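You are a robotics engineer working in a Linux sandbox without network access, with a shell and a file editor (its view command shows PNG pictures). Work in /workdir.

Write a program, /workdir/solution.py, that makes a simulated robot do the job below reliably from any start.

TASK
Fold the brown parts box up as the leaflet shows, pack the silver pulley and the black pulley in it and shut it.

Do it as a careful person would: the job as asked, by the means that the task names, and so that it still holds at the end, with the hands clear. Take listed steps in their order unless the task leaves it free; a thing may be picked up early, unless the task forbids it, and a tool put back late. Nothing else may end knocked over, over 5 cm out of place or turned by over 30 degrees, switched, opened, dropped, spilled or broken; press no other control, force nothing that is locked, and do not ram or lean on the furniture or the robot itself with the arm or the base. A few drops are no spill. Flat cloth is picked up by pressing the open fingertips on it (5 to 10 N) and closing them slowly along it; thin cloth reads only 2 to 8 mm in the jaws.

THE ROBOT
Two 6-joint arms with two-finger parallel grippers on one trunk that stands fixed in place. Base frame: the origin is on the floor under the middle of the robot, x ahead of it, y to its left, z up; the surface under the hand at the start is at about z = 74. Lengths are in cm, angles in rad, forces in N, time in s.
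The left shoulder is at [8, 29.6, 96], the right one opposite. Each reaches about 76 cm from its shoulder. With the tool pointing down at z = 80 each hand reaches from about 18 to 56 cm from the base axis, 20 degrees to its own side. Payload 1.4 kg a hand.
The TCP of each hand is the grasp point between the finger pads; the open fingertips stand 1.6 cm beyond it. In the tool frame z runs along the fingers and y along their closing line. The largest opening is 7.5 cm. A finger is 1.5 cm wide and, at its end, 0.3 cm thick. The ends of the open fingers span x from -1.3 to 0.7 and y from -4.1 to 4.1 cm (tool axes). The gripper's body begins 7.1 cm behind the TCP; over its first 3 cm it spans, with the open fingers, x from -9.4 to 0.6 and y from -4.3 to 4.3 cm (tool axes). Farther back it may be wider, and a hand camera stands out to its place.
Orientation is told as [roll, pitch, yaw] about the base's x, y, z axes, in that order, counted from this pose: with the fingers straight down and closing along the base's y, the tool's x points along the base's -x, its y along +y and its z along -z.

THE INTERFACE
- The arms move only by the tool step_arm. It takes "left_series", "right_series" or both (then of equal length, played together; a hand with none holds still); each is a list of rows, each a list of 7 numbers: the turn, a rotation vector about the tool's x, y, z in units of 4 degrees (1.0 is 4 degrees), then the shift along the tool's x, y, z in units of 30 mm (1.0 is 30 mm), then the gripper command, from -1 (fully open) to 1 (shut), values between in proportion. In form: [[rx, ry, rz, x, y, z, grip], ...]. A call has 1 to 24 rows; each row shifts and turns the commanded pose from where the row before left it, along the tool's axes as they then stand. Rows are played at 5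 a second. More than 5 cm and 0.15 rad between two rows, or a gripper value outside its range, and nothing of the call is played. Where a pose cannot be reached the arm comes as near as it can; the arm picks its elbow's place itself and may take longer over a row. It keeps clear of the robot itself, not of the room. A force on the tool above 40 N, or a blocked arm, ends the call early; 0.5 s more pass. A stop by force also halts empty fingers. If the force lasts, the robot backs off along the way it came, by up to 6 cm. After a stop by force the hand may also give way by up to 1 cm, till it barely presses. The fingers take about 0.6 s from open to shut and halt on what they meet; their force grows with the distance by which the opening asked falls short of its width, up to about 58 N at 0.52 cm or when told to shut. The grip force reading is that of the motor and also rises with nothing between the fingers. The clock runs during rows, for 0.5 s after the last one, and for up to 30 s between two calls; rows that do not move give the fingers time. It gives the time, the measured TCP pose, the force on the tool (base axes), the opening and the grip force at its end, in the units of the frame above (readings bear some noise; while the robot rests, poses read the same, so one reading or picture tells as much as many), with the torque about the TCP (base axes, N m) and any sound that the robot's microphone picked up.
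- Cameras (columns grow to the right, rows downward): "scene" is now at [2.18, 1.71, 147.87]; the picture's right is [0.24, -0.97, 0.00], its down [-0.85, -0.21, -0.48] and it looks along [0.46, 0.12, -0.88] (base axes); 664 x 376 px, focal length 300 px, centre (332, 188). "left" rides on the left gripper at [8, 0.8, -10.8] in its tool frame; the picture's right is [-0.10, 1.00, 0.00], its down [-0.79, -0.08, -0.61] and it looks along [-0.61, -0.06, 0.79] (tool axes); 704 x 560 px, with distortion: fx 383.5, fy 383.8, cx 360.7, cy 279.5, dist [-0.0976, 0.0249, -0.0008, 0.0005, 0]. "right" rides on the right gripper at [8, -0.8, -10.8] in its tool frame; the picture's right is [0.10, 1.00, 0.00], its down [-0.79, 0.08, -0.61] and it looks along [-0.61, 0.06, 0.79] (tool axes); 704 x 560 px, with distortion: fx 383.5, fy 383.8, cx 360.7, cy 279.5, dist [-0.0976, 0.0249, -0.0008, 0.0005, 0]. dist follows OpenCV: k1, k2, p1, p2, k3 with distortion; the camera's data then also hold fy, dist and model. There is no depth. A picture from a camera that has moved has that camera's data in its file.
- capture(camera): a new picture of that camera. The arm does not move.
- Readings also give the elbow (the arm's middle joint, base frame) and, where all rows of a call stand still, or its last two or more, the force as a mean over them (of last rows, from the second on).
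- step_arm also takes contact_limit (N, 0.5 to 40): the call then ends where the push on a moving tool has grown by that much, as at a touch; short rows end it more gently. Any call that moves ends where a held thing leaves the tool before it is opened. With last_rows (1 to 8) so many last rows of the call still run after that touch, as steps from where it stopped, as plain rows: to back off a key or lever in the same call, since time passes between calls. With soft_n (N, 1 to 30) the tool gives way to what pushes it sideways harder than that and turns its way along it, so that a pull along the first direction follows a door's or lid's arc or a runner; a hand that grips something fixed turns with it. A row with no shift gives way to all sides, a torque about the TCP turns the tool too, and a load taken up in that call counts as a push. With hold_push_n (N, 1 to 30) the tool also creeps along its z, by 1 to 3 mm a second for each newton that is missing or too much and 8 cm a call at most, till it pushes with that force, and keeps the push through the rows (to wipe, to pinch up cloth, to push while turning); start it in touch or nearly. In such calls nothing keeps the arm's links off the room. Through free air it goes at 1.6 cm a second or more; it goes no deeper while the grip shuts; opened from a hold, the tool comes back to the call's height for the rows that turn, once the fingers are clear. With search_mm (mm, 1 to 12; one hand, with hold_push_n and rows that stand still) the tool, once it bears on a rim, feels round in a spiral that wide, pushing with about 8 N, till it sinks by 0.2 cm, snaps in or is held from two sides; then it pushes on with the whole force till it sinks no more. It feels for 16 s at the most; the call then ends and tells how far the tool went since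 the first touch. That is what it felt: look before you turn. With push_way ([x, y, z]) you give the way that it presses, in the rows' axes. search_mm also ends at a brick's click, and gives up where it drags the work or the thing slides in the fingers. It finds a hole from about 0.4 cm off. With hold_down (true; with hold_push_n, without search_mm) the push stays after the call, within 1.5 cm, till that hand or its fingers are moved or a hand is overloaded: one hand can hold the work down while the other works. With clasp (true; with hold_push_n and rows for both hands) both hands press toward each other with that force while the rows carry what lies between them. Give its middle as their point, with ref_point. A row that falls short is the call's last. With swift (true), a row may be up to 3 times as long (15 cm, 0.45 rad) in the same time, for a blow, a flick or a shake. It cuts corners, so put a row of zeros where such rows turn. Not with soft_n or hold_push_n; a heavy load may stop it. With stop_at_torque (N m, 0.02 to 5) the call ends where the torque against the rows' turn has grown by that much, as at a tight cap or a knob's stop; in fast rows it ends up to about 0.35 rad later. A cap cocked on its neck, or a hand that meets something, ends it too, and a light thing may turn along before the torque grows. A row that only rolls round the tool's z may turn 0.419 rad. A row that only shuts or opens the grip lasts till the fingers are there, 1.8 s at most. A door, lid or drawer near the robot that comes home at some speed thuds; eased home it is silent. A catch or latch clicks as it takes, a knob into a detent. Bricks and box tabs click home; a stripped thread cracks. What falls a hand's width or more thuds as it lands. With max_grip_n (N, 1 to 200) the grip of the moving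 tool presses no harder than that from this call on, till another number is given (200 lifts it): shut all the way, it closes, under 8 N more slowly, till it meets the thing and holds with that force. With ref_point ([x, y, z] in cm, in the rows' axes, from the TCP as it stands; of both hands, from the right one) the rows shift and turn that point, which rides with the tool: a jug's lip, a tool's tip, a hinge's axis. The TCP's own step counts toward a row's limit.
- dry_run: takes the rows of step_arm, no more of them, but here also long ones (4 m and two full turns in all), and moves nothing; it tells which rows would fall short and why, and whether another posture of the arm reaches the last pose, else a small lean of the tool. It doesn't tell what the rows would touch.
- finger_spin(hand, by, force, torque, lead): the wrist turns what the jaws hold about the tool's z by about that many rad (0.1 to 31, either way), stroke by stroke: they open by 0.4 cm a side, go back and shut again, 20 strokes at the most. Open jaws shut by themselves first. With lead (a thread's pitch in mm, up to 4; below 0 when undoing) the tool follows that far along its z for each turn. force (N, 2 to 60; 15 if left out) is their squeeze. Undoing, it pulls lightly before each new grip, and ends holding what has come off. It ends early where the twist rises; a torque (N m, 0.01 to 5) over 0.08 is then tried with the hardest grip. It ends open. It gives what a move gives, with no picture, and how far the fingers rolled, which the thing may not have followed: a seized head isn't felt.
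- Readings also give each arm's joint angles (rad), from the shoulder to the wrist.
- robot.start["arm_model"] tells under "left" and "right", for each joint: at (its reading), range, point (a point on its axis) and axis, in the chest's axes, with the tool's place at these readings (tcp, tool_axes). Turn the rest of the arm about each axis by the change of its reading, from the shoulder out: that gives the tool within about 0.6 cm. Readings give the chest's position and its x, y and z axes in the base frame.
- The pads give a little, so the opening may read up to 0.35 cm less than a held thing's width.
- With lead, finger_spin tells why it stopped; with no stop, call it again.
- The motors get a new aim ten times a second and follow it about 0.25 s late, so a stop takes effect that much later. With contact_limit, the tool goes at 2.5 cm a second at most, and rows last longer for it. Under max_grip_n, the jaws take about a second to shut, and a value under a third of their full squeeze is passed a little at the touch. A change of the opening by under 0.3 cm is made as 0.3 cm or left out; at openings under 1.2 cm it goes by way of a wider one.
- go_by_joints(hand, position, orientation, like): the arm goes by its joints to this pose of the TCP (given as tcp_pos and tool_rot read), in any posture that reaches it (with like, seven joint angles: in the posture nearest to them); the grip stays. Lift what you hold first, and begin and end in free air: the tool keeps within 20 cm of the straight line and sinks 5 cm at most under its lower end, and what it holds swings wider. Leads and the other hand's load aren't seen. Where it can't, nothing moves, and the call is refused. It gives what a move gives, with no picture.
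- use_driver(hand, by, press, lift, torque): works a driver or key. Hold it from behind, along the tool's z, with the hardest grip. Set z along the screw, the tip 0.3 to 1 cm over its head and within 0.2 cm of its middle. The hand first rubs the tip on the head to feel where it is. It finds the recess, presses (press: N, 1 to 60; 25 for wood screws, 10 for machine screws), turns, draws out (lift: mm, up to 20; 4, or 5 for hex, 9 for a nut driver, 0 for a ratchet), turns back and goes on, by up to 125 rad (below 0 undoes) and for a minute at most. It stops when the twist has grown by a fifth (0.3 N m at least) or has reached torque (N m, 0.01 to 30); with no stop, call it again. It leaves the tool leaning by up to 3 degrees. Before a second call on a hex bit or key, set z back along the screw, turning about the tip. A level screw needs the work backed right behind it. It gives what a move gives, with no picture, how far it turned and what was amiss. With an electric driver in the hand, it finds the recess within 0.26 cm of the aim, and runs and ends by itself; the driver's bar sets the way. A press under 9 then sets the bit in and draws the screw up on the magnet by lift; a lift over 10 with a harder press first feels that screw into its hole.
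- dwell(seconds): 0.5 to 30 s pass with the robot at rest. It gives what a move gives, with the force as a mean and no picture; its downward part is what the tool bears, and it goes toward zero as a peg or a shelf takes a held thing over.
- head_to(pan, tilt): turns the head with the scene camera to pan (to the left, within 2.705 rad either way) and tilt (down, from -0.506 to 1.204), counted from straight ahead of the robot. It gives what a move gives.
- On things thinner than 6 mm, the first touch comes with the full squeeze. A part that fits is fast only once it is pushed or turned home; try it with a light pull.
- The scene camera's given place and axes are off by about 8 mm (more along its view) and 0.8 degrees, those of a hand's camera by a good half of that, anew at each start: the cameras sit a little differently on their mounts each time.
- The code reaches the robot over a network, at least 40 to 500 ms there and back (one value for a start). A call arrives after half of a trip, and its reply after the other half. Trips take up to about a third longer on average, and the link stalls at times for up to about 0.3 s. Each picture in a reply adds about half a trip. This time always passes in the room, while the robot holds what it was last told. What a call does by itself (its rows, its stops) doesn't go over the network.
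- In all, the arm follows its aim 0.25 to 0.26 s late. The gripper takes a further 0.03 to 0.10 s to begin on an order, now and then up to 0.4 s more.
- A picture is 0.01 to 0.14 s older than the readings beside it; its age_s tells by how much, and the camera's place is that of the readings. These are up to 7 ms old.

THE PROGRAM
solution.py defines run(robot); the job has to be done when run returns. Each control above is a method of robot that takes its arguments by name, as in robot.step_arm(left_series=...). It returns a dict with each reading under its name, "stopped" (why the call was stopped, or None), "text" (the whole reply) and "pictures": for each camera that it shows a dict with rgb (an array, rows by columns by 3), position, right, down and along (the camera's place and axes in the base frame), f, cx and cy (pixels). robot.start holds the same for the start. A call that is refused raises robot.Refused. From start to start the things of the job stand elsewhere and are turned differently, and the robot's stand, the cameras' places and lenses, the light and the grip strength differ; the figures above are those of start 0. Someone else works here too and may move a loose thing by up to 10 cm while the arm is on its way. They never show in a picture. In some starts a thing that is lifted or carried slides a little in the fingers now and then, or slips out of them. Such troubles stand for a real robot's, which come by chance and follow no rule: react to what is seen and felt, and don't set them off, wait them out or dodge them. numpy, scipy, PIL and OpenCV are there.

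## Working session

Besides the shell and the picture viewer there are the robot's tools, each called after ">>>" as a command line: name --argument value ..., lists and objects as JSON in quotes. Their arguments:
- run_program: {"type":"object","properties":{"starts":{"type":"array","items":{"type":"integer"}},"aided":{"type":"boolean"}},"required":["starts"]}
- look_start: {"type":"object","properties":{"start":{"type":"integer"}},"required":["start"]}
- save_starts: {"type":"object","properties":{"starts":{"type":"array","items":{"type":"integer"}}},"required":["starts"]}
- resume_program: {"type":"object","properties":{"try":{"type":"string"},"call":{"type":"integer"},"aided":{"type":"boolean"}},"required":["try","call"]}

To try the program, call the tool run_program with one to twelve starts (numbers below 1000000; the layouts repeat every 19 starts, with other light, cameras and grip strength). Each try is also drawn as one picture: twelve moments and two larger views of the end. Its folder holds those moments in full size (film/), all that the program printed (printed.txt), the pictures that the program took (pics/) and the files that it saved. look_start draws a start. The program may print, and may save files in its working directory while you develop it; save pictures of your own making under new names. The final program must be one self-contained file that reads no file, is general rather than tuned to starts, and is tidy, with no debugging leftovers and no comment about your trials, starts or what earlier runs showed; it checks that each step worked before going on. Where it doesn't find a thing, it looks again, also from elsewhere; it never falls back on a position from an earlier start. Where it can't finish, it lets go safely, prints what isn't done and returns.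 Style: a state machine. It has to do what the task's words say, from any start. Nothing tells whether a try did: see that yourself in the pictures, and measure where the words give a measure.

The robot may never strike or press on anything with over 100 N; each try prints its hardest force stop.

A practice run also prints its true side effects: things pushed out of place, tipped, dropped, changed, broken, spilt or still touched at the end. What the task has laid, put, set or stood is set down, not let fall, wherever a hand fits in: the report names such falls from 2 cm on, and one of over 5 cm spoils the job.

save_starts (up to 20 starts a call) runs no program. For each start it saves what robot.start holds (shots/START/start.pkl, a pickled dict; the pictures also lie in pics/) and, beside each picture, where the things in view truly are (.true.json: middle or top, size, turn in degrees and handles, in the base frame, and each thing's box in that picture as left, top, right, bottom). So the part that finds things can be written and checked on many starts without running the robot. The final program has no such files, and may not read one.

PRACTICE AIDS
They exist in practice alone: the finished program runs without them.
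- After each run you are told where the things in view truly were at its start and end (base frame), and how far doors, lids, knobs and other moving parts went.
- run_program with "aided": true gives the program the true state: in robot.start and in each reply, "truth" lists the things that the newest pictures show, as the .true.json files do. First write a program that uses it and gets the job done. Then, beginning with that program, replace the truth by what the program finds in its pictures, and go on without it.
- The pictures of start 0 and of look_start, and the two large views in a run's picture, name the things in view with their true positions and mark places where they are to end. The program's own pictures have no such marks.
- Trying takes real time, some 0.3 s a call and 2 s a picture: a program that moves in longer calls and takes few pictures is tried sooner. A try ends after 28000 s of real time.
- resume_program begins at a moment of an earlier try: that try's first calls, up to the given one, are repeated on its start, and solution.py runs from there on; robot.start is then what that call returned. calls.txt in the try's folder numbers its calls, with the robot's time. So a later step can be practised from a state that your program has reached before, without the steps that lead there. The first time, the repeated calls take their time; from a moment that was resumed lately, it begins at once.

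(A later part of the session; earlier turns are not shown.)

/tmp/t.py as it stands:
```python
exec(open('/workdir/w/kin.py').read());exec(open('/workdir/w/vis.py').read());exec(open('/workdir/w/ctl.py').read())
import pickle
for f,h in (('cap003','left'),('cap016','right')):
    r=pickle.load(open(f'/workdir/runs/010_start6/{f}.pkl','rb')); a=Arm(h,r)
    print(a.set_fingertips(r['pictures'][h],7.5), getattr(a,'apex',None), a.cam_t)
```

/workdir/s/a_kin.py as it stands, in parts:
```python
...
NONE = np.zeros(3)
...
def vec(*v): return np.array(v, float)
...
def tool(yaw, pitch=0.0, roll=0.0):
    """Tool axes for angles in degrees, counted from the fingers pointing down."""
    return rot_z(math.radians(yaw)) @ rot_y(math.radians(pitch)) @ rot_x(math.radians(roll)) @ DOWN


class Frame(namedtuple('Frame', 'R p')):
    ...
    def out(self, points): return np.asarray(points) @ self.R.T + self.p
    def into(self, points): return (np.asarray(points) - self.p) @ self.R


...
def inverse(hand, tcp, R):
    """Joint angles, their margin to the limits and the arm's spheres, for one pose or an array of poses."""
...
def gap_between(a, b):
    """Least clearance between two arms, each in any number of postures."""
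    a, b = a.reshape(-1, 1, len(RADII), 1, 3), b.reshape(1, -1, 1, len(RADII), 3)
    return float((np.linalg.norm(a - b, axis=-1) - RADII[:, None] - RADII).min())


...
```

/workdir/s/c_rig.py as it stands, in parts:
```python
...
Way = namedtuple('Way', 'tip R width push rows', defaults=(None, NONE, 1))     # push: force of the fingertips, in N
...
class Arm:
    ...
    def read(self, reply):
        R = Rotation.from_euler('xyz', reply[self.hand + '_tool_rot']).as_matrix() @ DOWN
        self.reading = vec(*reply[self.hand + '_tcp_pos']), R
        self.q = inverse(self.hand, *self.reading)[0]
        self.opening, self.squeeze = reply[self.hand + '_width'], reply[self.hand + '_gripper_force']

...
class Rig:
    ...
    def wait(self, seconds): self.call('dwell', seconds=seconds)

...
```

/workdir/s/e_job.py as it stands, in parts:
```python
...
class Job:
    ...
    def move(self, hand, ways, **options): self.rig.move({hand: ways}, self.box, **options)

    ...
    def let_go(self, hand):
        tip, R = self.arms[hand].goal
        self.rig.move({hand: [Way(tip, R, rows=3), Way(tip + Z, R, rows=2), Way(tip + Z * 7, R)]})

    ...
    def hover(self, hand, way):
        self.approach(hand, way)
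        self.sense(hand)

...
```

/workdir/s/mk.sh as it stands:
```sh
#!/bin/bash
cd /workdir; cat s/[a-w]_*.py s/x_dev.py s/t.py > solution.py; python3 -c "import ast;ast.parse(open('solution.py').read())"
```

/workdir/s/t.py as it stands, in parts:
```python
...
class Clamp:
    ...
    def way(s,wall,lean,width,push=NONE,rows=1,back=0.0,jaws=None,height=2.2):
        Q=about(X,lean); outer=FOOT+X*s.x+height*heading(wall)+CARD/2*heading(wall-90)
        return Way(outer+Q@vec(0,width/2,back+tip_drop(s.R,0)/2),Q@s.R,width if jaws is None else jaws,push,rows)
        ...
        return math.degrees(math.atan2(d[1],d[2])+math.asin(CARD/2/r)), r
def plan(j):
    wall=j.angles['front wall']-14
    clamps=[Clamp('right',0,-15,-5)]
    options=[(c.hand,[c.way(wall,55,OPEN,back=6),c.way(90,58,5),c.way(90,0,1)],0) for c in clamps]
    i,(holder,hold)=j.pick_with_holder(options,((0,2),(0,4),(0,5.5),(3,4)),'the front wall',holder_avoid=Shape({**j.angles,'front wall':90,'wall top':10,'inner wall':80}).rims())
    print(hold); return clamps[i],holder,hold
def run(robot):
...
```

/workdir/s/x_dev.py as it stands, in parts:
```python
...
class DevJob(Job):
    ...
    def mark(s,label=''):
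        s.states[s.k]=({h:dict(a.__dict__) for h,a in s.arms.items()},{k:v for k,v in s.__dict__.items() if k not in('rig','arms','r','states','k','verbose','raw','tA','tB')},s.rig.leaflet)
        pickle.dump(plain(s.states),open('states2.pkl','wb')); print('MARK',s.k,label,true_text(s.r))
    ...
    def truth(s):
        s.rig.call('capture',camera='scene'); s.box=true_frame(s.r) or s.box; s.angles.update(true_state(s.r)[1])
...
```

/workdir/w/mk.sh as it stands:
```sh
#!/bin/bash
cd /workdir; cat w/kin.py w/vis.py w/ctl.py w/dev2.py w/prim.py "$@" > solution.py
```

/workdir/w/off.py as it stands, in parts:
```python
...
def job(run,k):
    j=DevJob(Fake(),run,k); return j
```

```bash
cd /workdir; cat s/d_eye.py; cat w/off.py; cat w/t_sweep.py; ls runs | tail -8; ls runs/068*; tail -40 runs/068*/printed.txt
```

```text
# ---------------------------------------------------------------- seeing the box

Edges = namedtuple('Edges', 'points pixels across panel sign bare gated')


def disc(size): return cv2.getStructuringElement(cv2.MORPH_ELLIPSE, (size, size))


class View:
    """A picture with the place of its camera, and the box as that camera has it."""

    def __init__(self, picture, camera, box=None):
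        self.camera, self.box, self.rgb = camera, box, picture['rgb']
        self.focal, self.centre = vec(picture['f'], picture.get('fy', picture['f'])), vec(picture['cx'], picture['cy'])
        self.lens, self.close = vec(*picture.get('dist', np.zeros(5))), 'dist' in picture
        self.play = vec(0.012, 0.012, 0.06, 1.5, 1.5, 0.5) if self.close else vec(0.002, 0.002, 0.06, 1.5, 1.5, 0.05)
        self.size = vec(*self.rgb.shape[1::-1])
        soft = cv2.GaussianBlur(self.rgb.astype('f4'), (0, 0), 1.0 if self.close else 0.6) + 2
        self.red, self.warm = np.log(soft[..., 0] / soft[..., 1]), np.log(soft[..., 1] / soft[..., 2])
        brown = (self.red > 0.06) & (self.red + self.warm > 0.3)
        self.level = float(np.percentile(soft[..., 0][brown], 75)) if brown.sum() > 50 else 180.0
        self.card, self.mat = brown & (soft[..., 0] > 0.2 * self.level), (self.red < -0.04) & (self.warm > 0.08)
        foreign = cv2.morphologyEx((~self.card & ~self.mat).astype('u1'), cv2.MORPH_OPEN, disc(9 if self.close else 5))
        shade = cv2.GaussianBlur(self.rgb.astype('f4'), (0, 0), 0.7) @ np.array([1, -0.4, -0.2], 'f4') / self.level
        self.layers = np.dstack([shade, self.card, self.mat, cv2.dilate(foreign, disc(9 if self.close else 3))]).astype('f4')

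    def project(self, points):
        seen = self.camera.into(points)
        u, v = np.moveaxis(np.clip(seen[..., :2] / np.maximum(seen[..., 2:], 1e-3), -1.6, 1.6), -1, 0)
        (k1, k2, p1, p2, _), r2 = self.lens, u * u + v * v
        k = 1 + k1 * r2 + k2 * r2 * r2
        return np.stack([u * k + 2 * p1 * u * v + p2 * (r2 + 2 * u * u), v * k + p1 * (r2 + 2 * v * v) + 2 * p2 * u * v], -1) * self.focal + self.centre

    def rays(self, pixels):
        flat = cv2.undistortPoints(((np.reshape(pixels, (-1, 1, 2)) - self.centre) / self.focal), np.eye(3), self.lens)[:, 0]
        return np.c_[flat, np.ones(len(flat))] @ self.camera.R.T

    def on_level(self, pixels, z):
        rays = self.rays(pixels)
        return self.camera.p + rays * (z - self.camera.p[2]) / np.minimum(rays[:, 2:], -1e-3)

    def shows(self, pixels, margin=6): return ((pixels > margin) & (pixels < self.size - margin)).all(-1)

    @staticmethod
    def sample(image, pixels):
        pixels = pixels.astype('f4')
        return cv2.remap(image, pixels[..., 0], pixels[..., 1], cv2.INTER_LINEAR, borderMode=cv2.BORDER_REPLICATE)

    def edges(self, shape):
        """The edges of the box that this camera should see, and what each should look like."""
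        eye, R = self.box.into(self.camera.p), shape.R[RIM_PANEL]
        side = np.sign(np.einsum('ij,ij->i', eye - shape.p, shape.R[:, :, 2]))[RIM_PANEL]
        bend = np.where(RIM_CREASE > 0, shape.angles[RIM_CREASE], 0)
        back = CARD / 2 * np.tan(np.radians(np.clip(bend * side, 0, 120)) / 2)
        out, up = np.einsum('nij,nj->ni', R, RIM_OUT), R[:, :, 2] * side[:, None]
        near = np.einsum('nij,nj->ni', R, RIM) + shape.p[RIM_PANEL] - out * back[:, None] + up * CARD / 2
        sight = (eye - near) / np.linalg.norm(eye - near, axis=1, keepdims=True)
        facing, cut = np.sum(sight * up, 1), (RIM_CREASE == 0) & (np.sum(sight * out, 1) > 0.15)
        shaded = (side < 0) & (up[:, 2] < 0.5)
        keep = ((RIM_CREASE <= 0) | ((np.abs(bend) > 25) & (facing > 0.15))) & (cut | ~shaded | (facing > (0.2 if self.close else 0.5)))
        far = keep & cut & self.close & ~shaded & (np.sum(sight * out, 1) > 0.5)
        index = np.r_[np.nonzero(keep)[0], np.nonzero(far)[0]]
        points, beyond = np.r_[near[keep], (near - up * CARD)[far]], np.r_[(near - up * CARD * cut[:, None])[keep], (near - up * CARD)[far]]
        out, up, is_far = out[index], up[index], np.arange(len(index)) >= keep.sum()
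        fluted = (cut & (np.abs(RIM_OUT[:, 0]) > 0.7))[index] & ~is_far
        pixels = self.project(self.box.out(points))
        along = self.project(self.box.out(points + 0.05 * np.cross(out, up))) - pixels
        across = along[:, ::-1] * [1, -1] / (np.linalg.norm(along, axis=1, keepdims=True) + 1e-9)
        across *= np.sign(np.sum(across * (self.project(self.box.out(points + 0.05 * (out - up * cut[index, None]))) - pixels), 1))[:, None]
        hits = shape.hits(eye, points - eye)
        hits[RIM_PANEL[index], np.arange(len(index))] = np.inf
        seen = self.shows(pixels) & (hits.min(0) > 1 - 0.1 / np.linalg.norm(points - eye, axis=1)) & (np.linalg.norm(along, axis=1) > 0.05)
        behind = self.rays(self.project(self.box.out(beyond)) + across * (4 if self.close else 1.5)) @ self.box.R
        bare, slot = np.isinf(shape.hits(eye, behind).min(0)), RIM_CREASE[index] < 0
        sign = np.where(is_far, -1, np.where(bare | slot | (cut & ~shaded)[index], 1, 0))
        seen &= ~(is_far & bare) & (self.close | ~slot)
        points = points - up * CARD / 2 * (fluted & bare)[:, None]
        pixels = self.project(self.box.out(points))
        return Edges(*(a[seen] for a in (points, pixels, across, RIM_PANEL[index], sign, bare, ~slot)))

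    def answers(self, edges, reach):
        """Offsets across each edge in pixels, how well the picture shows it at each, and whether it is in the clear."""
        look = 24 if self.close else 8
        steps = np.arange(-2 * reach - look, 2 * reach + look + 1) / 2
        shade, card, mat, hidden = np.moveaxis(self.sample(self.layers, edges.pixels[:, None] + edges.across[:, None] * steps[:, None]), -1, 0)

        def at(layer, shift): return layer[:, look + shift:len(steps) - look + shift]
        def ahead(layer): return np.max([at(layer, shift) for shift in range(4, look + 1, 4)], 0)
        drop, sign = at(shade, -2) - at(shade, 2), edges.sign[:, None]
        fitting = np.where(sign > 0, at(card, -5) * np.where(edges.bare[:, None], ahead(mat), ahead(card)), np.maximum(at(card, 5), at(card, 9 if self.close else 5)))
        clear = at(hidden, 0) < 0.5
        strength = np.where(sign == 0, 0.8 * np.abs(drop), sign * drop) * np.where(edges.gated[:, None], fitting, 1) * clear
        return steps[look:-look], strength, clear[:, 2 * reach]

    def agreement(self, shape):
        """How well the picture bears out the edges of this shape: for each, from below 0 up to 1, and its panel."""
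        edges = self.edges(shape)
        if not len(edges.panel):
            return np.zeros(0), edges.panel
        _, strength, clear = self.answers(edges, 2 if self.close else 1)
        return (np.minimum(strength.max(1) / 0.1, 1.35) - 0.35)[clear], edges.panel[clear]

    def matches(self, shape, reach, ignored):
        """The edges of the shape, each with the pixel where the picture shows it, and a weight."""
        edges = self.edges(shape)
        edges = Edges(*(a[~ignored[edges.panel] & (edges.bare | (reach <= 6))] for a in edges))
        if not len(edges.panel):
            return edges, np.zeros(0), np.zeros(0)
        steps, strength, _ = self.answers(edges, reach)
        best = np.argmax((strength * np.exp(-0.5 * (steps / reach) ** 2))[:, 1:-1], 1) + 1
        a, b, c = (strength[np.arange(len(best)), best + d] for d in (-1, 0, 1))
        offset = steps[best] + 0.25 * np.clip((a - c) / np.minimum(a - 2 * b + c, -1e-6), -2, 2)
        weight = np.clip((b - 0.025) / 0.1, 0, 1) * np.where(edges.bare, 1, 0.5)
        return edges, np.sum(edges.across * edges.pixels, 1) + offset, weight


def fit_box(views, angles, doubt, reaches, ignored=()):
    """Move the box in each view, and bend its creases, till its edges lie on those in the pictures."""
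    n, first = 6 * len(views), vec(0, *(angles[name] for name in NAMES[1:]))
    left_out = CARRIES[[NAMES.index(name) for name in ignored]].any(0)
    firmness = 1 / np.r_[np.ravel([view.play for view in views]), 1, [doubt[name] for name in NAMES[1:]]] ** 2
    state, starts = np.zeros(n + len(NAMES)), [view.box for view in views]
    shape = Shape(angles)
    for reach in reaches:
        found = [view.matches(shape, reach if view.close else math.ceil(reach / 3), left_out) for view in views]
        flat = [np.einsum('nji,nj->ni', shape.R[edges.panel], edges.points - shape.p[edges.panel]) for edges, _, _ in found]
        for _ in range(3):
            normal, slope = np.diag(firmness), firmness * state
            axes, hinges = np.einsum('ijk,ik->ij', shape.R, AXIS), np.einsum('ijk,ik->ij', shape.R, HINGE) + shape.p
            for v, (view, (edges, target, weight)) in enumerate(zip(views, found)):
                points = np.einsum('nij,nj->ni', shape.R[edges.panel], flat[v]) + shape.p[edges.panel]
                where = [np.sum(edges.across * view.project(view.box.out(points + d)), 1) for d in (NONE, *0.01 * np.eye(3))]
                miss, lean = where[0] - target, (np.array(where[1:]) - where[0]).T / 0.01
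                J = np.zeros((len(miss), len(state)))
                J[:, 6 * v:6 * v + 6] = np.c_[np.cross(points, lean), lean]
                J[:, n:] = np.einsum('ni,nji->nj', lean, np.cross(axes, points[:, None] - hinges)) * CARRIES[:, edges.panel].T * math.pi / 180
                scale = max(0.6, (reach if view.close else reach / 3) / 5)
                weight = weight / (1 + (miss / scale) ** 2) / (2 * scale) ** 2
                normal, slope = normal + J.T @ (J * weight[:, None]), slope + J.T @ (weight * miss)
            state = state - np.linalg.solve(normal, slope)
            for view, start, change in zip(views, starts, state[:n].reshape(-1, 6)):
                view.box = Frame(start.R @ turn(change[:3]), start.out(change[3:]))
            angles = dict(zip(NAMES[1:], (first + state[n:])[1:]))
            shape = Shape(angles)
    return angles


def scan_angle(views, angles, name, low, high):
    """The angle of one crease that the pictures bear out best; the wall top turns under an inner wall that keeps its slope."""
    i = NAMES.index(name)
    lever = 1.5 if name == 'wall top' else np.abs(np.cross(RIM[CARRIES[i][RIM_PANEL]] - HINGE[i], AXIS[i])).max()
    trials = [{**angles, 'inner wall': angles['inner wall'] + (name == 'wall top') * (angles[name] - a), name: a}
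              for a in np.arange(low, high, 9 / lever)]
    return max(trials, key=lambda trial: sum(view.agreement(Shape(trial))[0].sum() * (1 if view.close else 0.6) for view in views))


def search_box(view, angles, xs, ys, yaws):
    """The place on the table where the box's outline best parts brown from the rest."""
    shape = Shape(angles)
    edges = view.edges(shape)
    pick = np.nonzero(edges.bare)[0][::3]
    width = 12 if view.close else 3
    rays = [view.rays(edges.pixels[pick] + edges.across[pick] * d) @ view.box.R for d in (-width, width)]
    eye = view.box.into(view.camera.p)
    depth = view.camera.into(view.box.out(edges.points[pick]))[:, 2:]
    points = np.concatenate([eye + ray * depth for ray in rays])
    contrast = cv2.GaussianBlur(view.card.astype('f4') - view.mat, (0, 0), 0.7 * width)
    places = np.array([(x, y, TABLE) for x in xs for y in ys])
    scores = []
    for yaw in yaws:
        pixels = view.project(places[:, None] + points @ about(Z, yaw).T)
        values = view.sample(contrast, pixels) * view.shows(pixels, 0)
        scores.append(values[:, :len(pick)].mean(1) - values[:, len(pick):].mean(1))
    i, j = np.unravel_index(np.argmax(scores), np.shape(scores))
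    return Frame.on_table(*places[j, :2], yaws[i]), scores[i][j] / 2

import sys,glob,pickle,time
src=''.join(open(f).read() for f in sorted(glob.glob('/workdir/s/[a-x]_*.py')))
exec(src)
def loadv(f):
    d=unplain(pickle.load(open(f,'rb'))); p=d['pic']
    cam=d['eye'] or Frame(np.array([p['right'],p['down'],p['along']]).T,p['position'])
    return View(p,cam,d['box']),d
def draw(v,angles,sc=1):
    im=cv2.resize(v.rgb,None,fx=sc,fy=sc,interpolation=cv2.INTER_CUBIC); sh=Shape(angles); e=v.edges(sh)
    if not len(e.panel): return im
    _,st,cl=v.answers(e,2 if v.close else 1)
    for p,s,c,b,g in zip(e.pixels,st.max(1),cl,e.bare,e.sign):
        col=(0,0,255) if not c else (255,0,0) if s<0.035 else (0,255,0) if b else (255,255,0) if g==1 else (0,255,255) if g<0 else (255,255,255)
        cv2.circle(im,tuple(np.round(((p+.5)*sc-.5)*16).astype(int).tolist()),int(14 if sc==1 else 20),col,-1,cv2.LINE_AA,4)
    return im
def mont(ims,cols,out='/workdir/w/a.png'):
    H=max(i.shape[0] for i in ims);W=max(i.shape[1] for i in ims); o=np.zeros((H*((len(ims)+cols-1)//cols),W*cols,3),'u1')
    for k,i in enumerate(ims): o[k//cols*H:k//cols*H+i.shape[0],k%cols*W:k%cols*W+i.shape[1]]=i
    cv2.imwrite(out,o[...,::-1])
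def ang(A): return ' '.join(f'{SHORT[k]}={A[k]:.1f}' for k in A if abs(A[k])>1.5)
def loads(f):
    d=unplain(pickle.load(open(f,'rb'))); box=d['before'][0].flat()
    return [View(r['pic'],r['eye'],box) for r in d['raw']],d
class Fake:
    class Refused(Exception): pass
    def __init__(s): s.start=pickle.load(open('/workdir/shots/6/start.pkl','rb'))
def job(run,k):
    j=DevJob(Fake(),run,k); return j
def heading(a): return vec(0, -cosd(a), sind(a))
def front_point(wall, top, inner, along):
    """A point beside the outer face of the inner wall, `along` from its crease, where a fingertip's middle touches it."""
    total = wall + top + inner
    return vec(0, -8.16, CARD / 2) + 3.91 * heading(wall) + BRIDGE * heading(wall + top) + along * heading(total) + CARD * heading(total - 90)
def sweep_way(R, point, lean, push=NONE, rows=1, width=3.0):
    Q = about(X, lean)
    return Way(point + X * 0.8 * R[0, 0] + Q @ Y * (width + CARD) / 2, Q @ R, width, push, rows)
def sweep(self, top):
    hem = self.angle('inner wall'); wall0=self.angles['front wall']
    tools = [tool(yaw, pitch) for yaw in (0, 180) for pitch in (0, -10, 10)]
    start=vec(0,-17.8,0.55)
    options = [(hand, [sweep_way(R, start+Z*4, 50), sweep_way(R, start-Z, 50), sweep_way(R, front_point(90,0,hem,2.5), 45),sweep_way(R, front_point(90,80,hem,3), 35)],
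                0.3 * abs(R[2, 0])) for hand in SIGN for R in tools]
    i, (holder, tip, Rh) = self.pick_with_holder(options, ((0, 2), (0, 4), (0, 5.5)), 'the front wall')
    hand, R = options[i][0], tools[i % len(tools)]
    self.note('sweep', hand, holder, tip, R[:, 0], Rh[:, 0], Rh[:, 2])
    self.rig.park(hand)
    self.hold_down(holder, tip, Rh, 22)
    self.hover(hand, sweep_way(R, start+Z*4, 50))
    self.lock_state = hand, R, holder
    self.mark('sweep hover'); self.verbose=True
    under=vec(0,-15.3,0.55)
    self.move(hand,[sweep_way(R,start+Z,50),sweep_way(R,start,50,NONE,4),sweep_way(R,start,50,NONE,2)],max_grip_n=200)
    self.move(hand,[sweep_way(R,under,50,NONE,6)])
    inner=hem+4
    def pose(wall,t,along,lean,f): return sweep_way(R,front_point(wall,t,inner,along),lean,heading(wall+t+inner+90)*f)
    for A in ((5,12,20,28,36,44),(52,60,68,76,84,90)):
        self.move(hand,[pose(a,4,2.5-a/200,50,2) for a in A])
    for T in np.arange(10,top+1,20):
        self.move(hand,[pose(90,t,2.05+t/100,50-t/6,5) for t in (T-6,T+2,T+10)])
    self.rig.wait(12); self.note('held'); self.verbose=False
    T+=10
    self.move(hand,[pose(20+70*k,T*k,2.05+T*k/100,50-T*k/6,0) for k in np.linspace(1,0.2,9)])
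    self.sense(hand,[('front wall',20,80),('wall top',0,70)])
    self.mark('swept')
def run(robot):
    j=DevJob(robot,'051',178)
    j.drag(Frame.on_table(40,8,-2))
    j.truth(); j.mark('dragged')
    sweep(j,70)
061_start6
062_start6
063_start6
064_start6
065_start6
066_start6
067_start6
068_start6
calls.txt
film
film.png
pics
printed.txt
sense_211.pkl
solution.py
states2.pkl
  232 r to [-5.   -7.15  3.04] err [0.03 0.46 0.79] [ 1.9  0.8 -0.3] w3.1 g0.4 LS=79 RS=78 LFE=95 RFE=95 LBE=81 RBE=84 FW=91 WT=17 IW=73 B(40.1,9.5,74.1,-5.0,0)
  233 l to [ 0.31  3.91 -0.03] err [-0.02  0.27 -0.34] [ 0.5 -0.  -0.1] w7.5 g0.0 LS=79 RS=78 LFE=89 RFE=89 LBE=81 RBE=84 FW=86 WT=18 IW=91 B(40.1,9.6,74.1,-5.0,0)
  233 r to [-5.   -7.15  3.04] err [-0.22 -0.1   0.11] [-0.2  0.4 -0.4] w2.7 g2.7 LS=79 RS=78 LFE=89 RFE=89 LBE=81 RBE=84 FW=86 WT=18 IW=91 B(40.1,9.6,74.1,-5.0,0)
hem 119 r 2.2
  234 r to [-5.   -7.22  2.91] err [-0.22  0.07 -0.21] [ 0.3  0.5 -0.7] w2.5 g2.9 LS=80 RS=80 LFE=90 RFE=90 LBE=81 RBE=84 FW=89 WT=19 IW=105 B(40.1,9.6,74.1,-5.0,0)
hem 130 r 2.5
   NOTE 235 stopped in row 6 (right hand): the held thing left the tool; the commanded pose is now the measured one
  235 r to [-5.   -7.32  2.72] err [0.28 0.92 0.76] [ 2.8 -0.2 -0.6] w1.5 g19.5 LS=82 RS=82 LFE=90 RFE=90 LBE=81 RBE=84 FW=90 WT=19 IW=112 B(40.3,10.3,74.1,-5.0,0)
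  236 l to [ 0.31  3.91 -0.03] err [-0.12  0.24 -0.32] [ 0.5  0.2 -0.2] w7.5 g0.1 LS=82 RS=82 LFE=89 RFE=89 LBE=81 RBE=84 FW=89 WT=19 IW=116 B(40.3,10.3,74.1,-5.0,0)
  236 r to [-5.   -7.32  2.72] err [ 0.02  0.86 -0.12] [ 1.6 -0.2 -0.2] w1.9 g2.8 LS=82 RS=82 LFE=89 RFE=89 LBE=81 RBE=84 FW=89 WT=19 IW=116 B(40.3,10.3,74.1,-5.0,0)
hem 129 r 3.1
  237 r to [-5.   -7.31  2.75] err [ 0.11  0.77 -0.23] [ 0.9 -0.5 -0.3] w1.9 g2.3 LS=83 RS=83 LFE=89 RFE=89 LBE=81 RBE=84 FW=90 WT=20 IW=117 B(40.3,10.3,74.1,-5.0,0)
hem 131 r 3.1
  238 r to [-5.   -7.33  2.72] err [-0.02  0.86 -0.31] [ 1.8 -0.2 -0. ] w1.9 g3.0 LS=84 RS=84 LFE=90 RFE=90 LBE=81 RBE=84 FW=90 WT=20 IW=119 B(40.3,10.3,74.1,-5.0,0)
hem 132 r 3.2
  239 r to [-5.   -7.33  2.7 ] err [-0.02  0.89 -0.39] [ 1.9 -0.1  0.1] w1.9 g3.3 LS=84 RS=84 LFE=90 RFE=90 LBE=81 RBE=84 FW=90 WT=20 IW=121 B(40.3,10.3,74.1,-5.0,0)
hem 133 r 3.3
  240 r to [-5.   -7.34  2.69] err [-0.05  0.89 -0.55] [ 1.8 -0.3 -0. ] w1.9 g3.2 LS=84 RS=84 LFE=90 RFE=90 LBE=81 RBE=84 FW=90 WT=20 IW=124 B(40.3,10.3,74.1,-5.0,0)
hem 135 r 3.4
  241 r to [-5.   -7.37  2.65] err [-0.05  0.95 -0.69] [ 2.1 -0.1  0.1] w1.9 g2.8 LS=85 RS=85 LFE=90 RFE=90 LBE=81 RBE=84 FW=90 WT=21 IW=126 B(40.3,10.3,74.1,-5.0,0)
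MARK 241 rolled LS=85 RS=85 LFE=90 RFE=90 LBE=81 RBE=84 FW=90 WT=21 IW=126 B(40.3,10.3,74.1,-5.0,0)
   NOTE 242 right hand out of reach, approached as far as the arm can: row 4 (row 4: the arm would meet the other arm; short by 0.6 cm and 0.052 rad) | the right forearm leant on something, up to 11 N
  242 r to [-5.   -7.84  2.25] err [ 0.09  1.46 -0.4 ] [19.2  0.2 -1.3] w1.6 g16.9 LS=86 RS=86 LFE=90 RFE=90 LBE=81 RBE=84 FW=91 WT=33 IW=125 B(40.3,10.3,74.1,-5.0,0)
Traceback (most recent call last):
  File "solution.py", line 1042, in run
    j.move(hand,[c.on_hem(180,Y*2-Z*3,6),c.on_hem(180,Y*2,4)._replace(width=0)])
    ~~~~~~^^^^^^^^^^^^^^^^^^^^^^^^^^^^^^^^^^^^^^^^^^^^^^^^^^^^^^^^^^^^^^^^^^^^^^
  File "solution.py", line 724, in move
    def move(self, hand, ways, **options): self.rig.move({hand: ways}, self.box, **options)
                                           ~~~~~~~~~~~~~^^^^^^^^^^^^^^^^^^^^^^^^^^^^^^^^^^^
  File "solution.py", line 323, in move
    self.play(tracks, **options)
    ~~~~~~~~~^^^^^^^^^^^^^^^^^^^
  File "solution.py", line 347, in play
    raise Setback(f'the move was cut short ({reply["stopped"] or "out of reach"})')
<run_path>.Setback: the move was cut short (out of reach)
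```

View /workdir/start0/pics/000_scene.png

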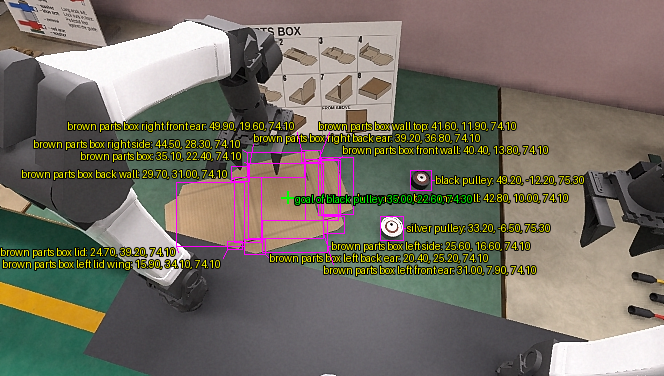

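```bash
cd /workdir; cp s/t.py w/t_clamp.py; python3 - <<'E'
s=open('s/t.py').read()
s=s[:s.index('def plan(j)')]+'''def run(robot):
    j=DevJob(robot,'068',241); j.truth(); j.verbose=True
    c=Clamp('right',0,-15,-5); hand='right'; arm=j.arms[hand]
    j.move(hand,[c.way(90,2,1.9,Y*1-Z*3,6),c.way(90,2,1.0,Y*1-Z*2,6,jaws=0)],max_grip_n=25)
    j.move(hand,[c.way(90,2,1.0,NONE,6,jaws=0)])
    j.mark('squeezed'); j.verbose=False
    j.let_go('left')
    R=tool(60); tip=vec(7,-7.7,4.55)
    j.hover('left',Way(tip+Z*5,R,0.0)); j.mark('press hover'); j.verbose=True
    j.move('left',[Way(tip+Z*.5,R,0.0,rows=3),Way(tip,R,0.0,-Z*3,rows=3)],max_grip_n=200)
    j.move(hand,[c.way(90,2,1.25,NONE,4)],max_grip_n=200)
    for f in (8,14,20,26,32):
        j.move('left',[Way(tip-Z*0.2,R,0.0,-Z*f,rows=3),Way(tip-Z*0.2,R,0.0,-Z*f,rows=3)])
    j.mark('pressed')
    j.move(hand,[c.way(90,2,1.0,NONE,4,jaws=0)],max_grip_n=20)
    j.let_go('left')
    j.move(hand,[c.way(90,2,4,NONE,4)],max_grip_n=200)
    j.rig.wait(5); j.truth(); j.mark('end')
'''
open('s/t.py','w').write(s)
E
sh s/mk.sh
```

```text
(no output)
```

>>> resume_program --try "068_start6" --call 241 --aided true

```text
start 6: the program crashed; ended at 656 s after 5 calls; force stops 0; side effects: pk box front is still touched; pk box inner is still touched; picture: runs/069_start6/film.png
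truly, at the start (base frame, cm): brown parts box middle [34.8, 3.3, 74.1], turned -19.0 degrees; silver pulley middle [51.8, -10.0, 75.3], turned 134.0 degrees; brown parts box inside top [34.9, 3.5, 74.3], turned -19.0 degrees; black pulley middle [29.3, -18.9, 75.3], turned 109.0 degrees; brown parts box left back ear middle [27.6, 16.4, 74.1], turned to 0.0 degrees (shut 90.0, open 0.0); brown parts box back wall middle [38.1, 12.9, 74.1], turned to -0.0 degrees (shut 90.0, open 0.0); brown parts box left side middle [24.3, 6.9, 74.1], turned to 0.0 degrees (shut 90.0, open 0.0); brown parts box left lid wing middle [31.7, 25.5, 74.1], turned to 0.0 degrees (shut 90.0, open 0.0); brown parts box lid middle [41.2, 22.0, 74.1], turned to 0.0 degrees (shut 90.0, open 0.0); brown parts box inner wall middle [30.1, -10.5, 74.1], turned to 0.0 degrees (shut 90.0, open 0.0); brown parts box right back ear middle [48.6, 9.3, 74.1], turned to 0.0 degrees (shut 90.0, open 0.0); brown parts box left front ear middle [21.0, -2.8, 74.1], turned to 0.0 degrees (shut 90.0, open 0.0); brown parts box wall top middle [30.8, -8.4, 74.1], turned to 0.0 degrees (shut 90.0, open 0.0); brown parts box front wall middle [31.6, -6.3, 74.1], turned to -0.0 degrees (shut 90.0, open 0.0); brown parts box right side middle [45.3, -0.3, 74.1], turned to 0.0 degrees (shut 90.0, open 0.0); brown parts box right lid wing middle [50.9, 19.0, 74.1], turned to 0.0 degrees (shut 90.0, open 0.0)
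truly, at the end (base frame, cm): brown parts box middle [40.0, 10.1, 74.2], turned -5.0 degrees; silver pulley middle [51.8, -10.0, 75.3], turned 134.0 degrees; brown parts box inside top [40.0, 10.3, 74.3], turned -5.0 degrees; black pulley middle [29.3, -18.9, 75.3], turned 109.0 degrees; brown parts box left front ear middle [32.6, 2.9, 76.2], turned to 90.0 degrees (shut 90.0, open 0.0); brown parts box wall top middle [39.4, 2.3, 78.3], turned to 55.2 degrees (shut 90.0, open 0.0); brown parts box inner wall middle [39.4, 2.7, 76.5], turned to 122.1 degrees (shut 90.0, open 0.0); brown parts box front wall middle [39.4, 2.0, 76.1], turned to 90.7 degrees (shut 90.0, open 0.0); brown parts box left side middle [30.8, 10.9, 76.1], turned to 86.8 degrees (shut 90.0, open 0.0); brown parts box left back ear middle [33.7, 18.9, 76.2], turned to 80.6 degrees (shut 90.0, open 0.0); brown parts box right back ear middle [47.7, 17.6, 76.2], turned to 83.6 degrees (shut 90.0, open 0.0); brown parts box right front ear middle [46.2, 1.8, 76.2], turned to 90.0 degrees (shut 90.0, open 0.0); brown parts box back wall middle [40.9, 20.2, 74.2], turned to 0.0 degrees (shut 90.0, open 0.0); brown parts box right side middle [49.3, 9.4, 76.1], turned to 86.8 degrees (shut 90.0, open 0.0); brown parts box lid middle [41.6, 29.8, 74.2], turned to 0.0 degrees (shut 90.0, open 0.0); brown parts box left lid wing middle [31.5, 30.9, 74.2], turned to 0.0 degrees (shut 90.0, open 0.0)
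truly, parts that move: brown parts box left back ear turns from 90 (shut) to 0 (open) degrees: 0 at the start, 0 to 80.7 on the way, 80.6 at the end; brown parts box back wall turns from 90 (shut) to 0 (open) degrees: -0 at the start, -0.8 to -0 on the way, 0 at the end; brown parts box left side turns from 90 (shut) to 0 (open) degrees: 0 at the start, 0 to 86.8 on the way, 86.8 at the end; brown parts box left lid wing turns from 90 (shut) to 0 (open) degrees: 0 at the start, 0 to 0 on the way, 0 at the end; brown parts box lid turns from 90 (shut) to 0 (open) degrees: 0 at the start, -0.1 to 0 on the way, 0 at the end; brown parts box inner wall turns from 90 (shut) to 0 (open) degrees: 0 at the start, 0 to 125.8 on the way, 122.1 at the end; brown parts box right back ear turns from 90 (shut) to 0 (open) degrees: 0 at the start, 0 to 83.7 on the way, 83.6 at the end; brown parts box left front ear turns from 90 (shut) to 0 (open) degrees: 0 at the start, 0 to 115.5 on the way, 90 at the end
  243 r to [-5.   -7.81  2.46] err [-0.19  0.24 -0.18] [ 0.1  0.1 -0.1] w1.5 g19.8 LS=86 RS=86 LFE=90 RFE=90 LBE=81 RBE=84 FW=91 WT=34 IW=125 B(40.3,10.3,74.1,-5.0,0)
  244 r to [-5.   -7.81  2.46] err [-0.03 -0.11 -0.24] [-0.6  0.1 -0.3] w1.2 g20.8 LS=86 RS=86 LFE=90 RFE=90 LBE=81 RBE=84 FW=91 WT=44 IW=124 B(40.3,10.3,74.1,-5.0,0)
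MARK 244 squeezed LS=86 RS=86 LFE=90 RFE=90 LBE=81 RBE=84 FW=91 WT=44 IW=124 B(40.3,10.3,74.1,-5.0,0)
   NOTE 246 left hand out of reach, approached as far as the arm can: row 1 (row 1: the arm would meet the other arm; short by 0.6 cm and 0.0 rad)
Traceback (most recent call last):
  File "solution.py", line 1026, in run
    j.hover('left',Way(tip+Z*5,R,0.0)); j.mark('press hover'); j.verbose=True
    ~~~~~~~^^^^^^^^^^^^^^^^^^^^^^^^^^^
  File "solution.py", line 777, in hover
    self.approach(hand, way)
    ~~~~~~~~~~~~~^^^^^^^^^^^
  File "solution.py", line 728, in approach
    self.rig.travel(hand, way.tip, way.R, way.width, self.box, height)
    ~~~~~~~~~~~~~~~^^^^^^^^^^^^^^^^^^^^^^^^^^^^^^^^^^^^^^^^^^^^^^^^^^^
  File "solution.py", line 389, in travel
    self.travel_to_posture(hand, self.arms[hand].posture(frame.out(tip), frame.R @ R)[0], width, height)
    ~~~~~~~~~~~~~~~~~~~~~~^^^^^^^^^^^^^^^^^^^^^^^^^^^^^^^^^^^^^^^^^^^^^^^^^^^^^^^^^^^^^^^^^^^^^^^^^^^^^^
  File "solution.py", line 408, in travel_to_posture
    self.play({hand: [(*forward(hand, q)[:2], arm.width) for q in route]})
    ~~~~~~~~~^^^^^^^^^^^^^^^^^^^^^^^^^^^^^^^^^^^^^^^^^^^^^^^^^^^^^^^^^^^^^
  File "solution.py", line 347, in play
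    raise Setback(f'the move was cut short ({reply["stopped"] or "out of reach"})')
<run_path>.Setback: the move was cut short (out of reach)
```

```bash
cd /workdir; ls runs | tail -3; cat runs/069*/printed.txt | head -20; cat > w/e.py <<'E'
exec(open('/workdir/w/off.py').read())
j=job('069',244)
for h,a in j.arms.items(): print(h,j.box.into(a.goal[0]),(j.box.R.T@a.goal[1]).round(2).T,a.q)
sr=inverse('right',*j.arms['right'].aim)[2]
print(gap_between(inverse('left',*j.arms['left'].aim)[2],sr))
print(j.box.into(sr).round(1))
print(j.box.into(inverse('left',*j.arms['left'].aim)[2]).round(1))
E
python3 w/e.py
```

```text
067_start6
068_start6
069_start6
  243 r to [-5.   -7.81  2.46] err [-0.19  0.24 -0.18] [ 0.1  0.1 -0.1] w1.5 g19.8 LS=86 RS=86 LFE=90 RFE=90 LBE=81 RBE=84 FW=91 WT=34 IW=125 B(40.3,10.3,74.1,-5.0,0)
  244 r to [-5.   -7.81  2.46] err [-0.03 -0.11 -0.24] [-0.6  0.1 -0.3] w1.2 g20.8 LS=86 RS=86 LFE=90 RFE=90 LBE=81 RBE=84 FW=91 WT=44 IW=124 B(40.3,10.3,74.1,-5.0,0)
MARK 244 squeezed LS=86 RS=86 LFE=90 RFE=90 LBE=81 RBE=84 FW=91 WT=44 IW=124 B(40.3,10.3,74.1,-5.0,0)
   NOTE 246 left hand out of reach, approached as far as the arm can: row 1 (row 1: the arm would meet the other arm; short by 0.6 cm and 0.0 rad)
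Traceback (most recent call last):
  File "solution.py", line 1026, in run
    j.hover('left',Way(tip+Z*5,R,0.0)); j.mark('press hover'); j.verbose=True
    ~~~~~~~^^^^^^^^^^^^^^^^^^^^^^^^^^^
  File "solution.py", line 777, in hover
    self.approach(hand, way)
    ~~~~~~~~~~~~~^^^^^^^^^^^
  File "solution.py", line 728, in approach
    self.rig.travel(hand, way.tip, way.R, way.width, self.box, height)
    ~~~~~~~~~~~~~~~^^^^^^^^^^^^^^^^^^^^^^^^^^^^^^^^^^^^^^^^^^^^^^^^^^^
  File "solution.py", line 389, in travel
    self.travel_to_posture(hand, self.arms[hand].posture(frame.out(tip), frame.R @ R)[0], width, height)
left [-0.28  2.63  0.3 ] [[-1.   -0.01  0.  ]
 [-0.01  1.    0.  ]
 [ 0.    0.   -1.  ]] [0.42 0.84 1.56 0.76 1.54 0.34]
right [-5.   -7.81  2.46] [[-0.97  0.01 -0.26]
 [-0.    1.    0.03]
 [ 0.26  0.03 -0.97]] [0.87 0.73 1.63 0.57 1.73 0.96]
3.158729687887255
[[ -5.8  -5.9   5. ]
 [ -3.1  -5.7  10.9]
 [ -5.7  -2.6  11.8]
 [ -1.8  -3.   15.5]
 [ -4.4  -7.3  22.6]
 [-18.6  -6.2  12.5]
 [-11.6  -7.5  16.3]
 [ -5.8  -7.9   4.8]
 [ -3.1  -9.2  10.6]
 [ -5.7 -12.4  10.9]
 [ -1.8 -12.6  14.6]
 [ -4.4  -9.7  22.4]
 [-18.6  -9.1  12.2]
 [-11.6  -8.4  16.2]
 [-13.1 -18.6  35.3]
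 [-10.  -14.2  32. ]
 [ -7.   -9.8  28.8]
 [ -6.5  -9.1  25.1]
 [ -6.   -8.4  21.5]]
[[ -1.5   4.6  -2.3]
 [  2.8   5.3   2.5]
 [  0.5   8.3   4. ]
 [  5.3   8.3   6.3]
 [  5.3   4.4  14. ]
 [-11.4   4.6   8.8]
 [ -3.5   3.7  10.3]
 [ -1.5   2.6  -2.4]
 [  2.9   1.8   2.4]
 [  0.7  -1.4   3.7]
 [  5.5  -1.3   6. ]
 [  5.3   2.   14. ]
 [-11.4   1.6   8.7]
 [ -3.5   2.7  10.3]
 [ -5.    6.1  29.4]
 [ -0.6   4.5  25.2]
 [  3.9   3.   21. ]
 [  3.7   3.1  17.3]
 [  3.4   3.2  13.6]]
```

View /workdir/runs/069_start6/film.png

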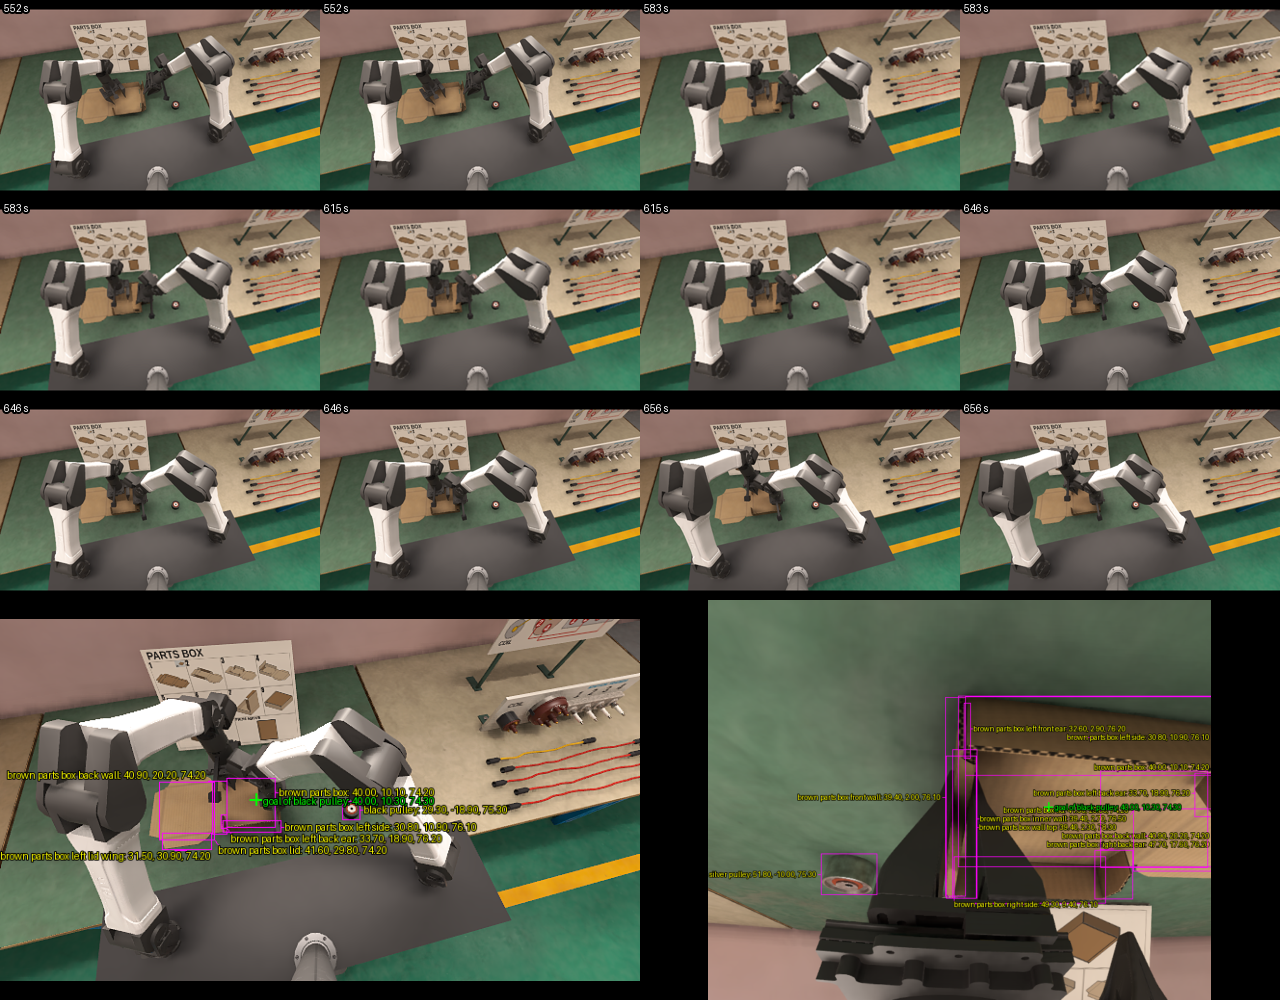

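```bash
cd /workdir; cat > w/e.py <<'E'
exec(open('/workdir/w/off.py').read())
j=job('069',244)
sr=inverse('right',*j.arms['right'].aim)[2]
for yaw in (30,45,60,75,90):
  for pitch in (0,-10):
    R=tool(yaw,pitch); out=[]
    for tip in (vec(7,-7.7,4.55),vec(7,-7.7,2),vec(7,-7.7,8),vec(7,-2,8),vec(5,4,8)):
        room,sp=j.rig.room('left',j.box.out(tip),j.box.R@R); out.append('%.2f/%.1f'%(room,gap_between(sp,sr)))
    print(yaw,pitch,out)
E
python3 w/e.py
```

```text
30 0 ['0.13/0.1', '0.17/0.6', '0.07/-2.7', '0.28/-2.6', '0.43/-0.3']
30 -10 ['0.37/1.2', '0.41/0.1', '0.30/-1.0', '0.50/-1.6', '0.64/-0.1']
45 0 ['0.23/1.7', '0.26/0.6', '0.16/-0.3', '0.32/-1.9', '0.46/-0.9']
45 -10 ['0.36/1.9', '0.40/1.3', '0.29/0.9', '0.46/-1.5', '0.60/-1.0']
60 0 ['0.33/3.6', '0.37/3.0', '0.26/2.3', '0.37/-0.4', '0.49/-0.9']
60 -10 ['0.35/1.3', '0.39/1.3', '0.28/2.0', '0.41/0.2', '0.56/-1.0']
75 0 ['0.32/2.5', '0.32/2.6', '0.32/3.0', '0.41/2.0', '0.52/0.3']
75 -10 ['0.25/0.6', '0.25/0.6', '0.22/1.5', '0.36/3.0', '0.47/0.6']
90 0 ['0.05/1.0', '0.05/1.2', '0.05/1.6', '0.17/3.6', '0.29/2.6']
90 -10 ['-0.02/-0.1', '-0.02/-0.1', '-0.02/0.8', '0.09/2.9', '0.21/3.2']
```

```bash
cd /workdir; grep -h -E "held|MARK" runs/051*/printed.txt | sed -e 's/LS=.*RBE=[0-9]*//' -e 's/B(.*//' | tail -22; echo; sed -e 's/LS=.*RBE=[0-9]*//' -e 's/B(.*//' runs/063*/printed.txt | cut -c1-150 | head -30; echo;  sed -e 's/LS=.*RBE=[0-9]*//' -e 's/B(.*//' runs/067*/printed.txt | cut -c1-150| head -24
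```

```text
141 held right back ear  
MARK 145 right back ear  
153 held left back ear  
MARK 157 left back ear  
165 held inner wall 3.04  WT=7 IW=28 
MARK 168 inner wall  IW=9 
175 held inner wall 3.0  WT=4 IW=43 
MARK 178 inner wall  IW=21 
184 held inner wall  WT=12 IW=56 
MARK 187 inner wall  IW=30 
193 held inner wall  WT=10 IW=90 
MARK 196 inner wall  IW=52 
201 held inset 3.72 3.72 0.1  WT=10 IW=105 
202 held inset 3.42 2.44 0.0  WT=10 IW=125 
204 held inner wall 1.89 0.0  WT=5 IW=138 
MARK 207 inner wall  IW=80 
213 held front wall 3.65  FW=34 WT=9 IW=101 
MARK 216 front wall  FW=11 IW=80 
222 held front wall  FW=61 WT=3 IW=85 
MARK 225 front wall  FW=34 IW=81 
231 held front wall 4.58 0.7  FW=76 IW=81 
MARK 234 front wall  FW=43 IW=81 

157 pinch inner wall left [  1.   -12.07   0.3 ] 0.0 
  see 161 left [0.28 0.07 0.01] 235/0.36 293/0.73 BAD LFE 73 true 78
MARK 163 gripped  
  164 l to [  1.   -13.39   0.61] err [-0.03 -0.24 -0.98] [ 2.4 -1.4  0.2] w4.4 g21.4  WT=6 IW=6 
  165 l to [  1.   -13.39   0.61] err [-0.02 -0.25 -0.94] [ 2.3 -1.5  0.3] w4.5 g5.4  WT=6 IW=6 
  166 l to [  1.   -13.35   0.84] err [ 0.05 -0.29 -0.66] [ 2.  -1.2  0.4] w4.4 g4.9  WT=10 IW=9 
  167 l to [  1.   -13.28   1.07] err [ 0.04 -0.34 -0.57] [ 1.7 -1.1  0.5] w4.4 g3.1  WT=14 IW=12 
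  168 l to [  1.   -13.19   1.28] err [ 0.2  -0.44 -0.41] [ 1.6 -1.   0.5] w4.4 g1.6  WT=18 IW=14 
   NOTE 169 stopped in row 2 (left hand): the held thing left the tool; the commanded pose is now the measured one
  169 l to [  1.   -13.07   1.49] err [-0.1   0.22 -0.72] [ 2.4 -1.4 -0.5] w0.9 g0.1  WT=3 
  170 l to [  1.   -13.07   1.49] err [-0.15  1.07 -1.51] [ 5.1 -1.3 -0.2] w0.0 g44.5  WT=3 
  171 l to [  1.   -12.94   1.68] err [-0.54  0.88 -1.64] [ 5.5 -0.6 -0.3] w0.0 g44.6  WT=3 
172 held inner wall 0.0  WT=3 
  see 175 left [0.2  0.03 0.08] 217/0.40 295/0.77 IW=-25 WT=22 BAD LFE 72 true 78 BAD WT 22 true 3 BAD IW -25 true -1
MARK 175 bitten  WT=3 

186 pair the front wall 0.19 0.25 0.21 
21 right (array([[-0.98,  0.  ,  0.17],
       [ 0.  ,  1.  ,  0.  ],
       [-0.17,  0.  , -0.98]]), -1.5) ('left', Way(tip=array([ 0.  , -9.6 ,  0.64]), R=array([[-0.79, -0.6 , -0.11],
       [-0.46,  0.7 , -0.55],
       [ 0.41, -0.39, -0.83]]), width=0, push=array([0., 0., 0.]), rows=1))
MARK 191 sweep hover  IW=21 
  192 r to [ -2.29 -14.26   1.43] err [-0.18 -0.29 -0.12] [-0.4  0.3 -0.5] w2.0 g0.0  IW=21 
  193 r to [ -2.29 -13.83   2.51] err [-0.08  0.13  0.16] [ 0.7 -0.1  0.4] w2.1 g1.4  FW=2 WT=8 IW=32 
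  194 r to [ -2.29 -13.19   3.62] err [-0.07 -0.2  -0.4 ] [-0.9 -0.1 -0.1] w2.1 g2.5  FW=5 WT=11 IW=36 
  195 r to [ -2.29 -12.08   4.41] err [-0.29 -0.76 -1.05] [-2.3  0.6 -0.8] w2.1 g2.6  FW=6 WT=12 IW=39 
  196 r to [ -2.29 -10.65   4.69] err [-0.64 -1.37 -1.43] [-3.6  1.8 -1.3] w2.1 g2.0  FW=4 WT=13 IW=43 
197 held  FW=4 WT=13 IW=43 
  see 202 right [-0.36 -0.21  0.3 ] 430/0.54 385/0.55 WT=24 BAD WT 24 true 1 BAD IW -5 true 23
MARK 202 top bent  IW=23 
```

```bash
cd /workdir; for r in runs/03[5-9]* runs/04[0-6]*; do echo $r $(ls $r | grep states) $(grep -h MARK $r/printed.txt | cut -c1-60 | sed 's/B(.*//' | head -5 | tr '\n' '|'); done; grep -n "def set_fingertips" -A48 w/ctl.py | head -150
```

```text
runs/035_start6 states.pkl
runs/036_start6 states.pkl
runs/037_start6 states2.pkl MARK 59 drag RS=74 |MARK 64 drag RS=74 |
runs/038_start6
runs/039_start6
runs/040_start6 states2.pkl MARK 71 drag RS=74 |MARK 78 RS=76 |MARK 87 LS=14 RS=76 |MARK 94 LS=22 RS=76 |MARK 101 LS=42 RS=76 |
runs/041_start6 states2.pkl MARK 127 LS=78 RS=71 RFE=76 |
runs/042_start6 states2.pkl MARK 120 LS=81 RS=71 RFE=76 |MARK 129 LS=81 RS=71 RFE=76 |MARK 136 LS=81 RS=71 RFE=76 |MARK 144 LS=81 RS=71 RFE=76 |
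runs/043_start6 states2.pkl MARK 134 LS=81 RS=71 RFE=76 |MARK 146 LS=81 RS=71 RFE=76 RW=4 |
runs/044_start6
runs/045_start6 states2.pkl MARK 133 LS=81 RS=71 RFE=76 RW=5 |MARK 143 LS=81 RS=71 RFE=76 LW=11 RW=5 |MARK 153 LS=81 RS=71 RFE=76 LW=11 RW=5 FL=18 |
runs/046_start6 states2.pkl MARK 134 LS=81 RS=71 RFE=76 |MARK 145 LS=81 RS=71 RFE=76 LW=6 |MARK 156 LS=81 RS=71 RFE=76 LW=6 FL=14 |MARK 167 LS=81 RS=71 WT=7 FL=14 |
47:    def set_fingertips(self, pic, width):
48-        K = K_of(pic); half = width / 2 + 0.1
49-        seen = [finger_apex(pic['rgb'], project(K, self.mount_R.T @ (APEX + [0, s * half, 0] - self.mount_t))) for s in (-1, 1)]
50-        if seen[0] is None or seen[1] is None: return False
51-        rays = unproject(K, seen); r = rays @ self.mount_R.T
52-        depth = np.linalg.lstsq(np.c_[-r[0], r[1]], [0, 2 * half, 0], rcond=None)[0]
53-        self.apex = depth @ rays / 2; self.cam_t = APEX - self.cam_R @ self.apex
54-        return True
55-    def calibrate(self, views):
56-        """views: (joint readings, camera axes, camera place) as measured on the blank."""
57-        def misfit(v):
58-            out = [v[:6] / [0.05, 0.015, 0.015, 0.04, 0.04, 0.03], v[6:9] / 3.0, v[9:] / 0.008]
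59-            for q, Rc, pc in views:
60-                p, R, _ = fk(self.side, q + v[:6])
61-                out += [(pc + Rc @ self.apex - p - R @ APEX - v[6:9]) / 0.08, rotvec(Rc @ (R @ turn(v[9:]) @ self.mount_R).T) / 0.003]
62-            return np.concatenate(out)
63-        fit = least_squares(misfit, np.zeros(12), loss='soft_l1', f_scale=2.0); v = fit.x
64-        self.offset, self.shift = v[:6], v[6:9]
65-        self.cam_R = turn(v[9:]) @ self.mount_R; self.cam_t = APEX - self.cam_R @ self.apex
66-        self.goal = self.actual(ik(self.side, *self.aim)[0])
67-        return float(np.sqrt(np.mean(fit.fun[12:] ** 2)))
```

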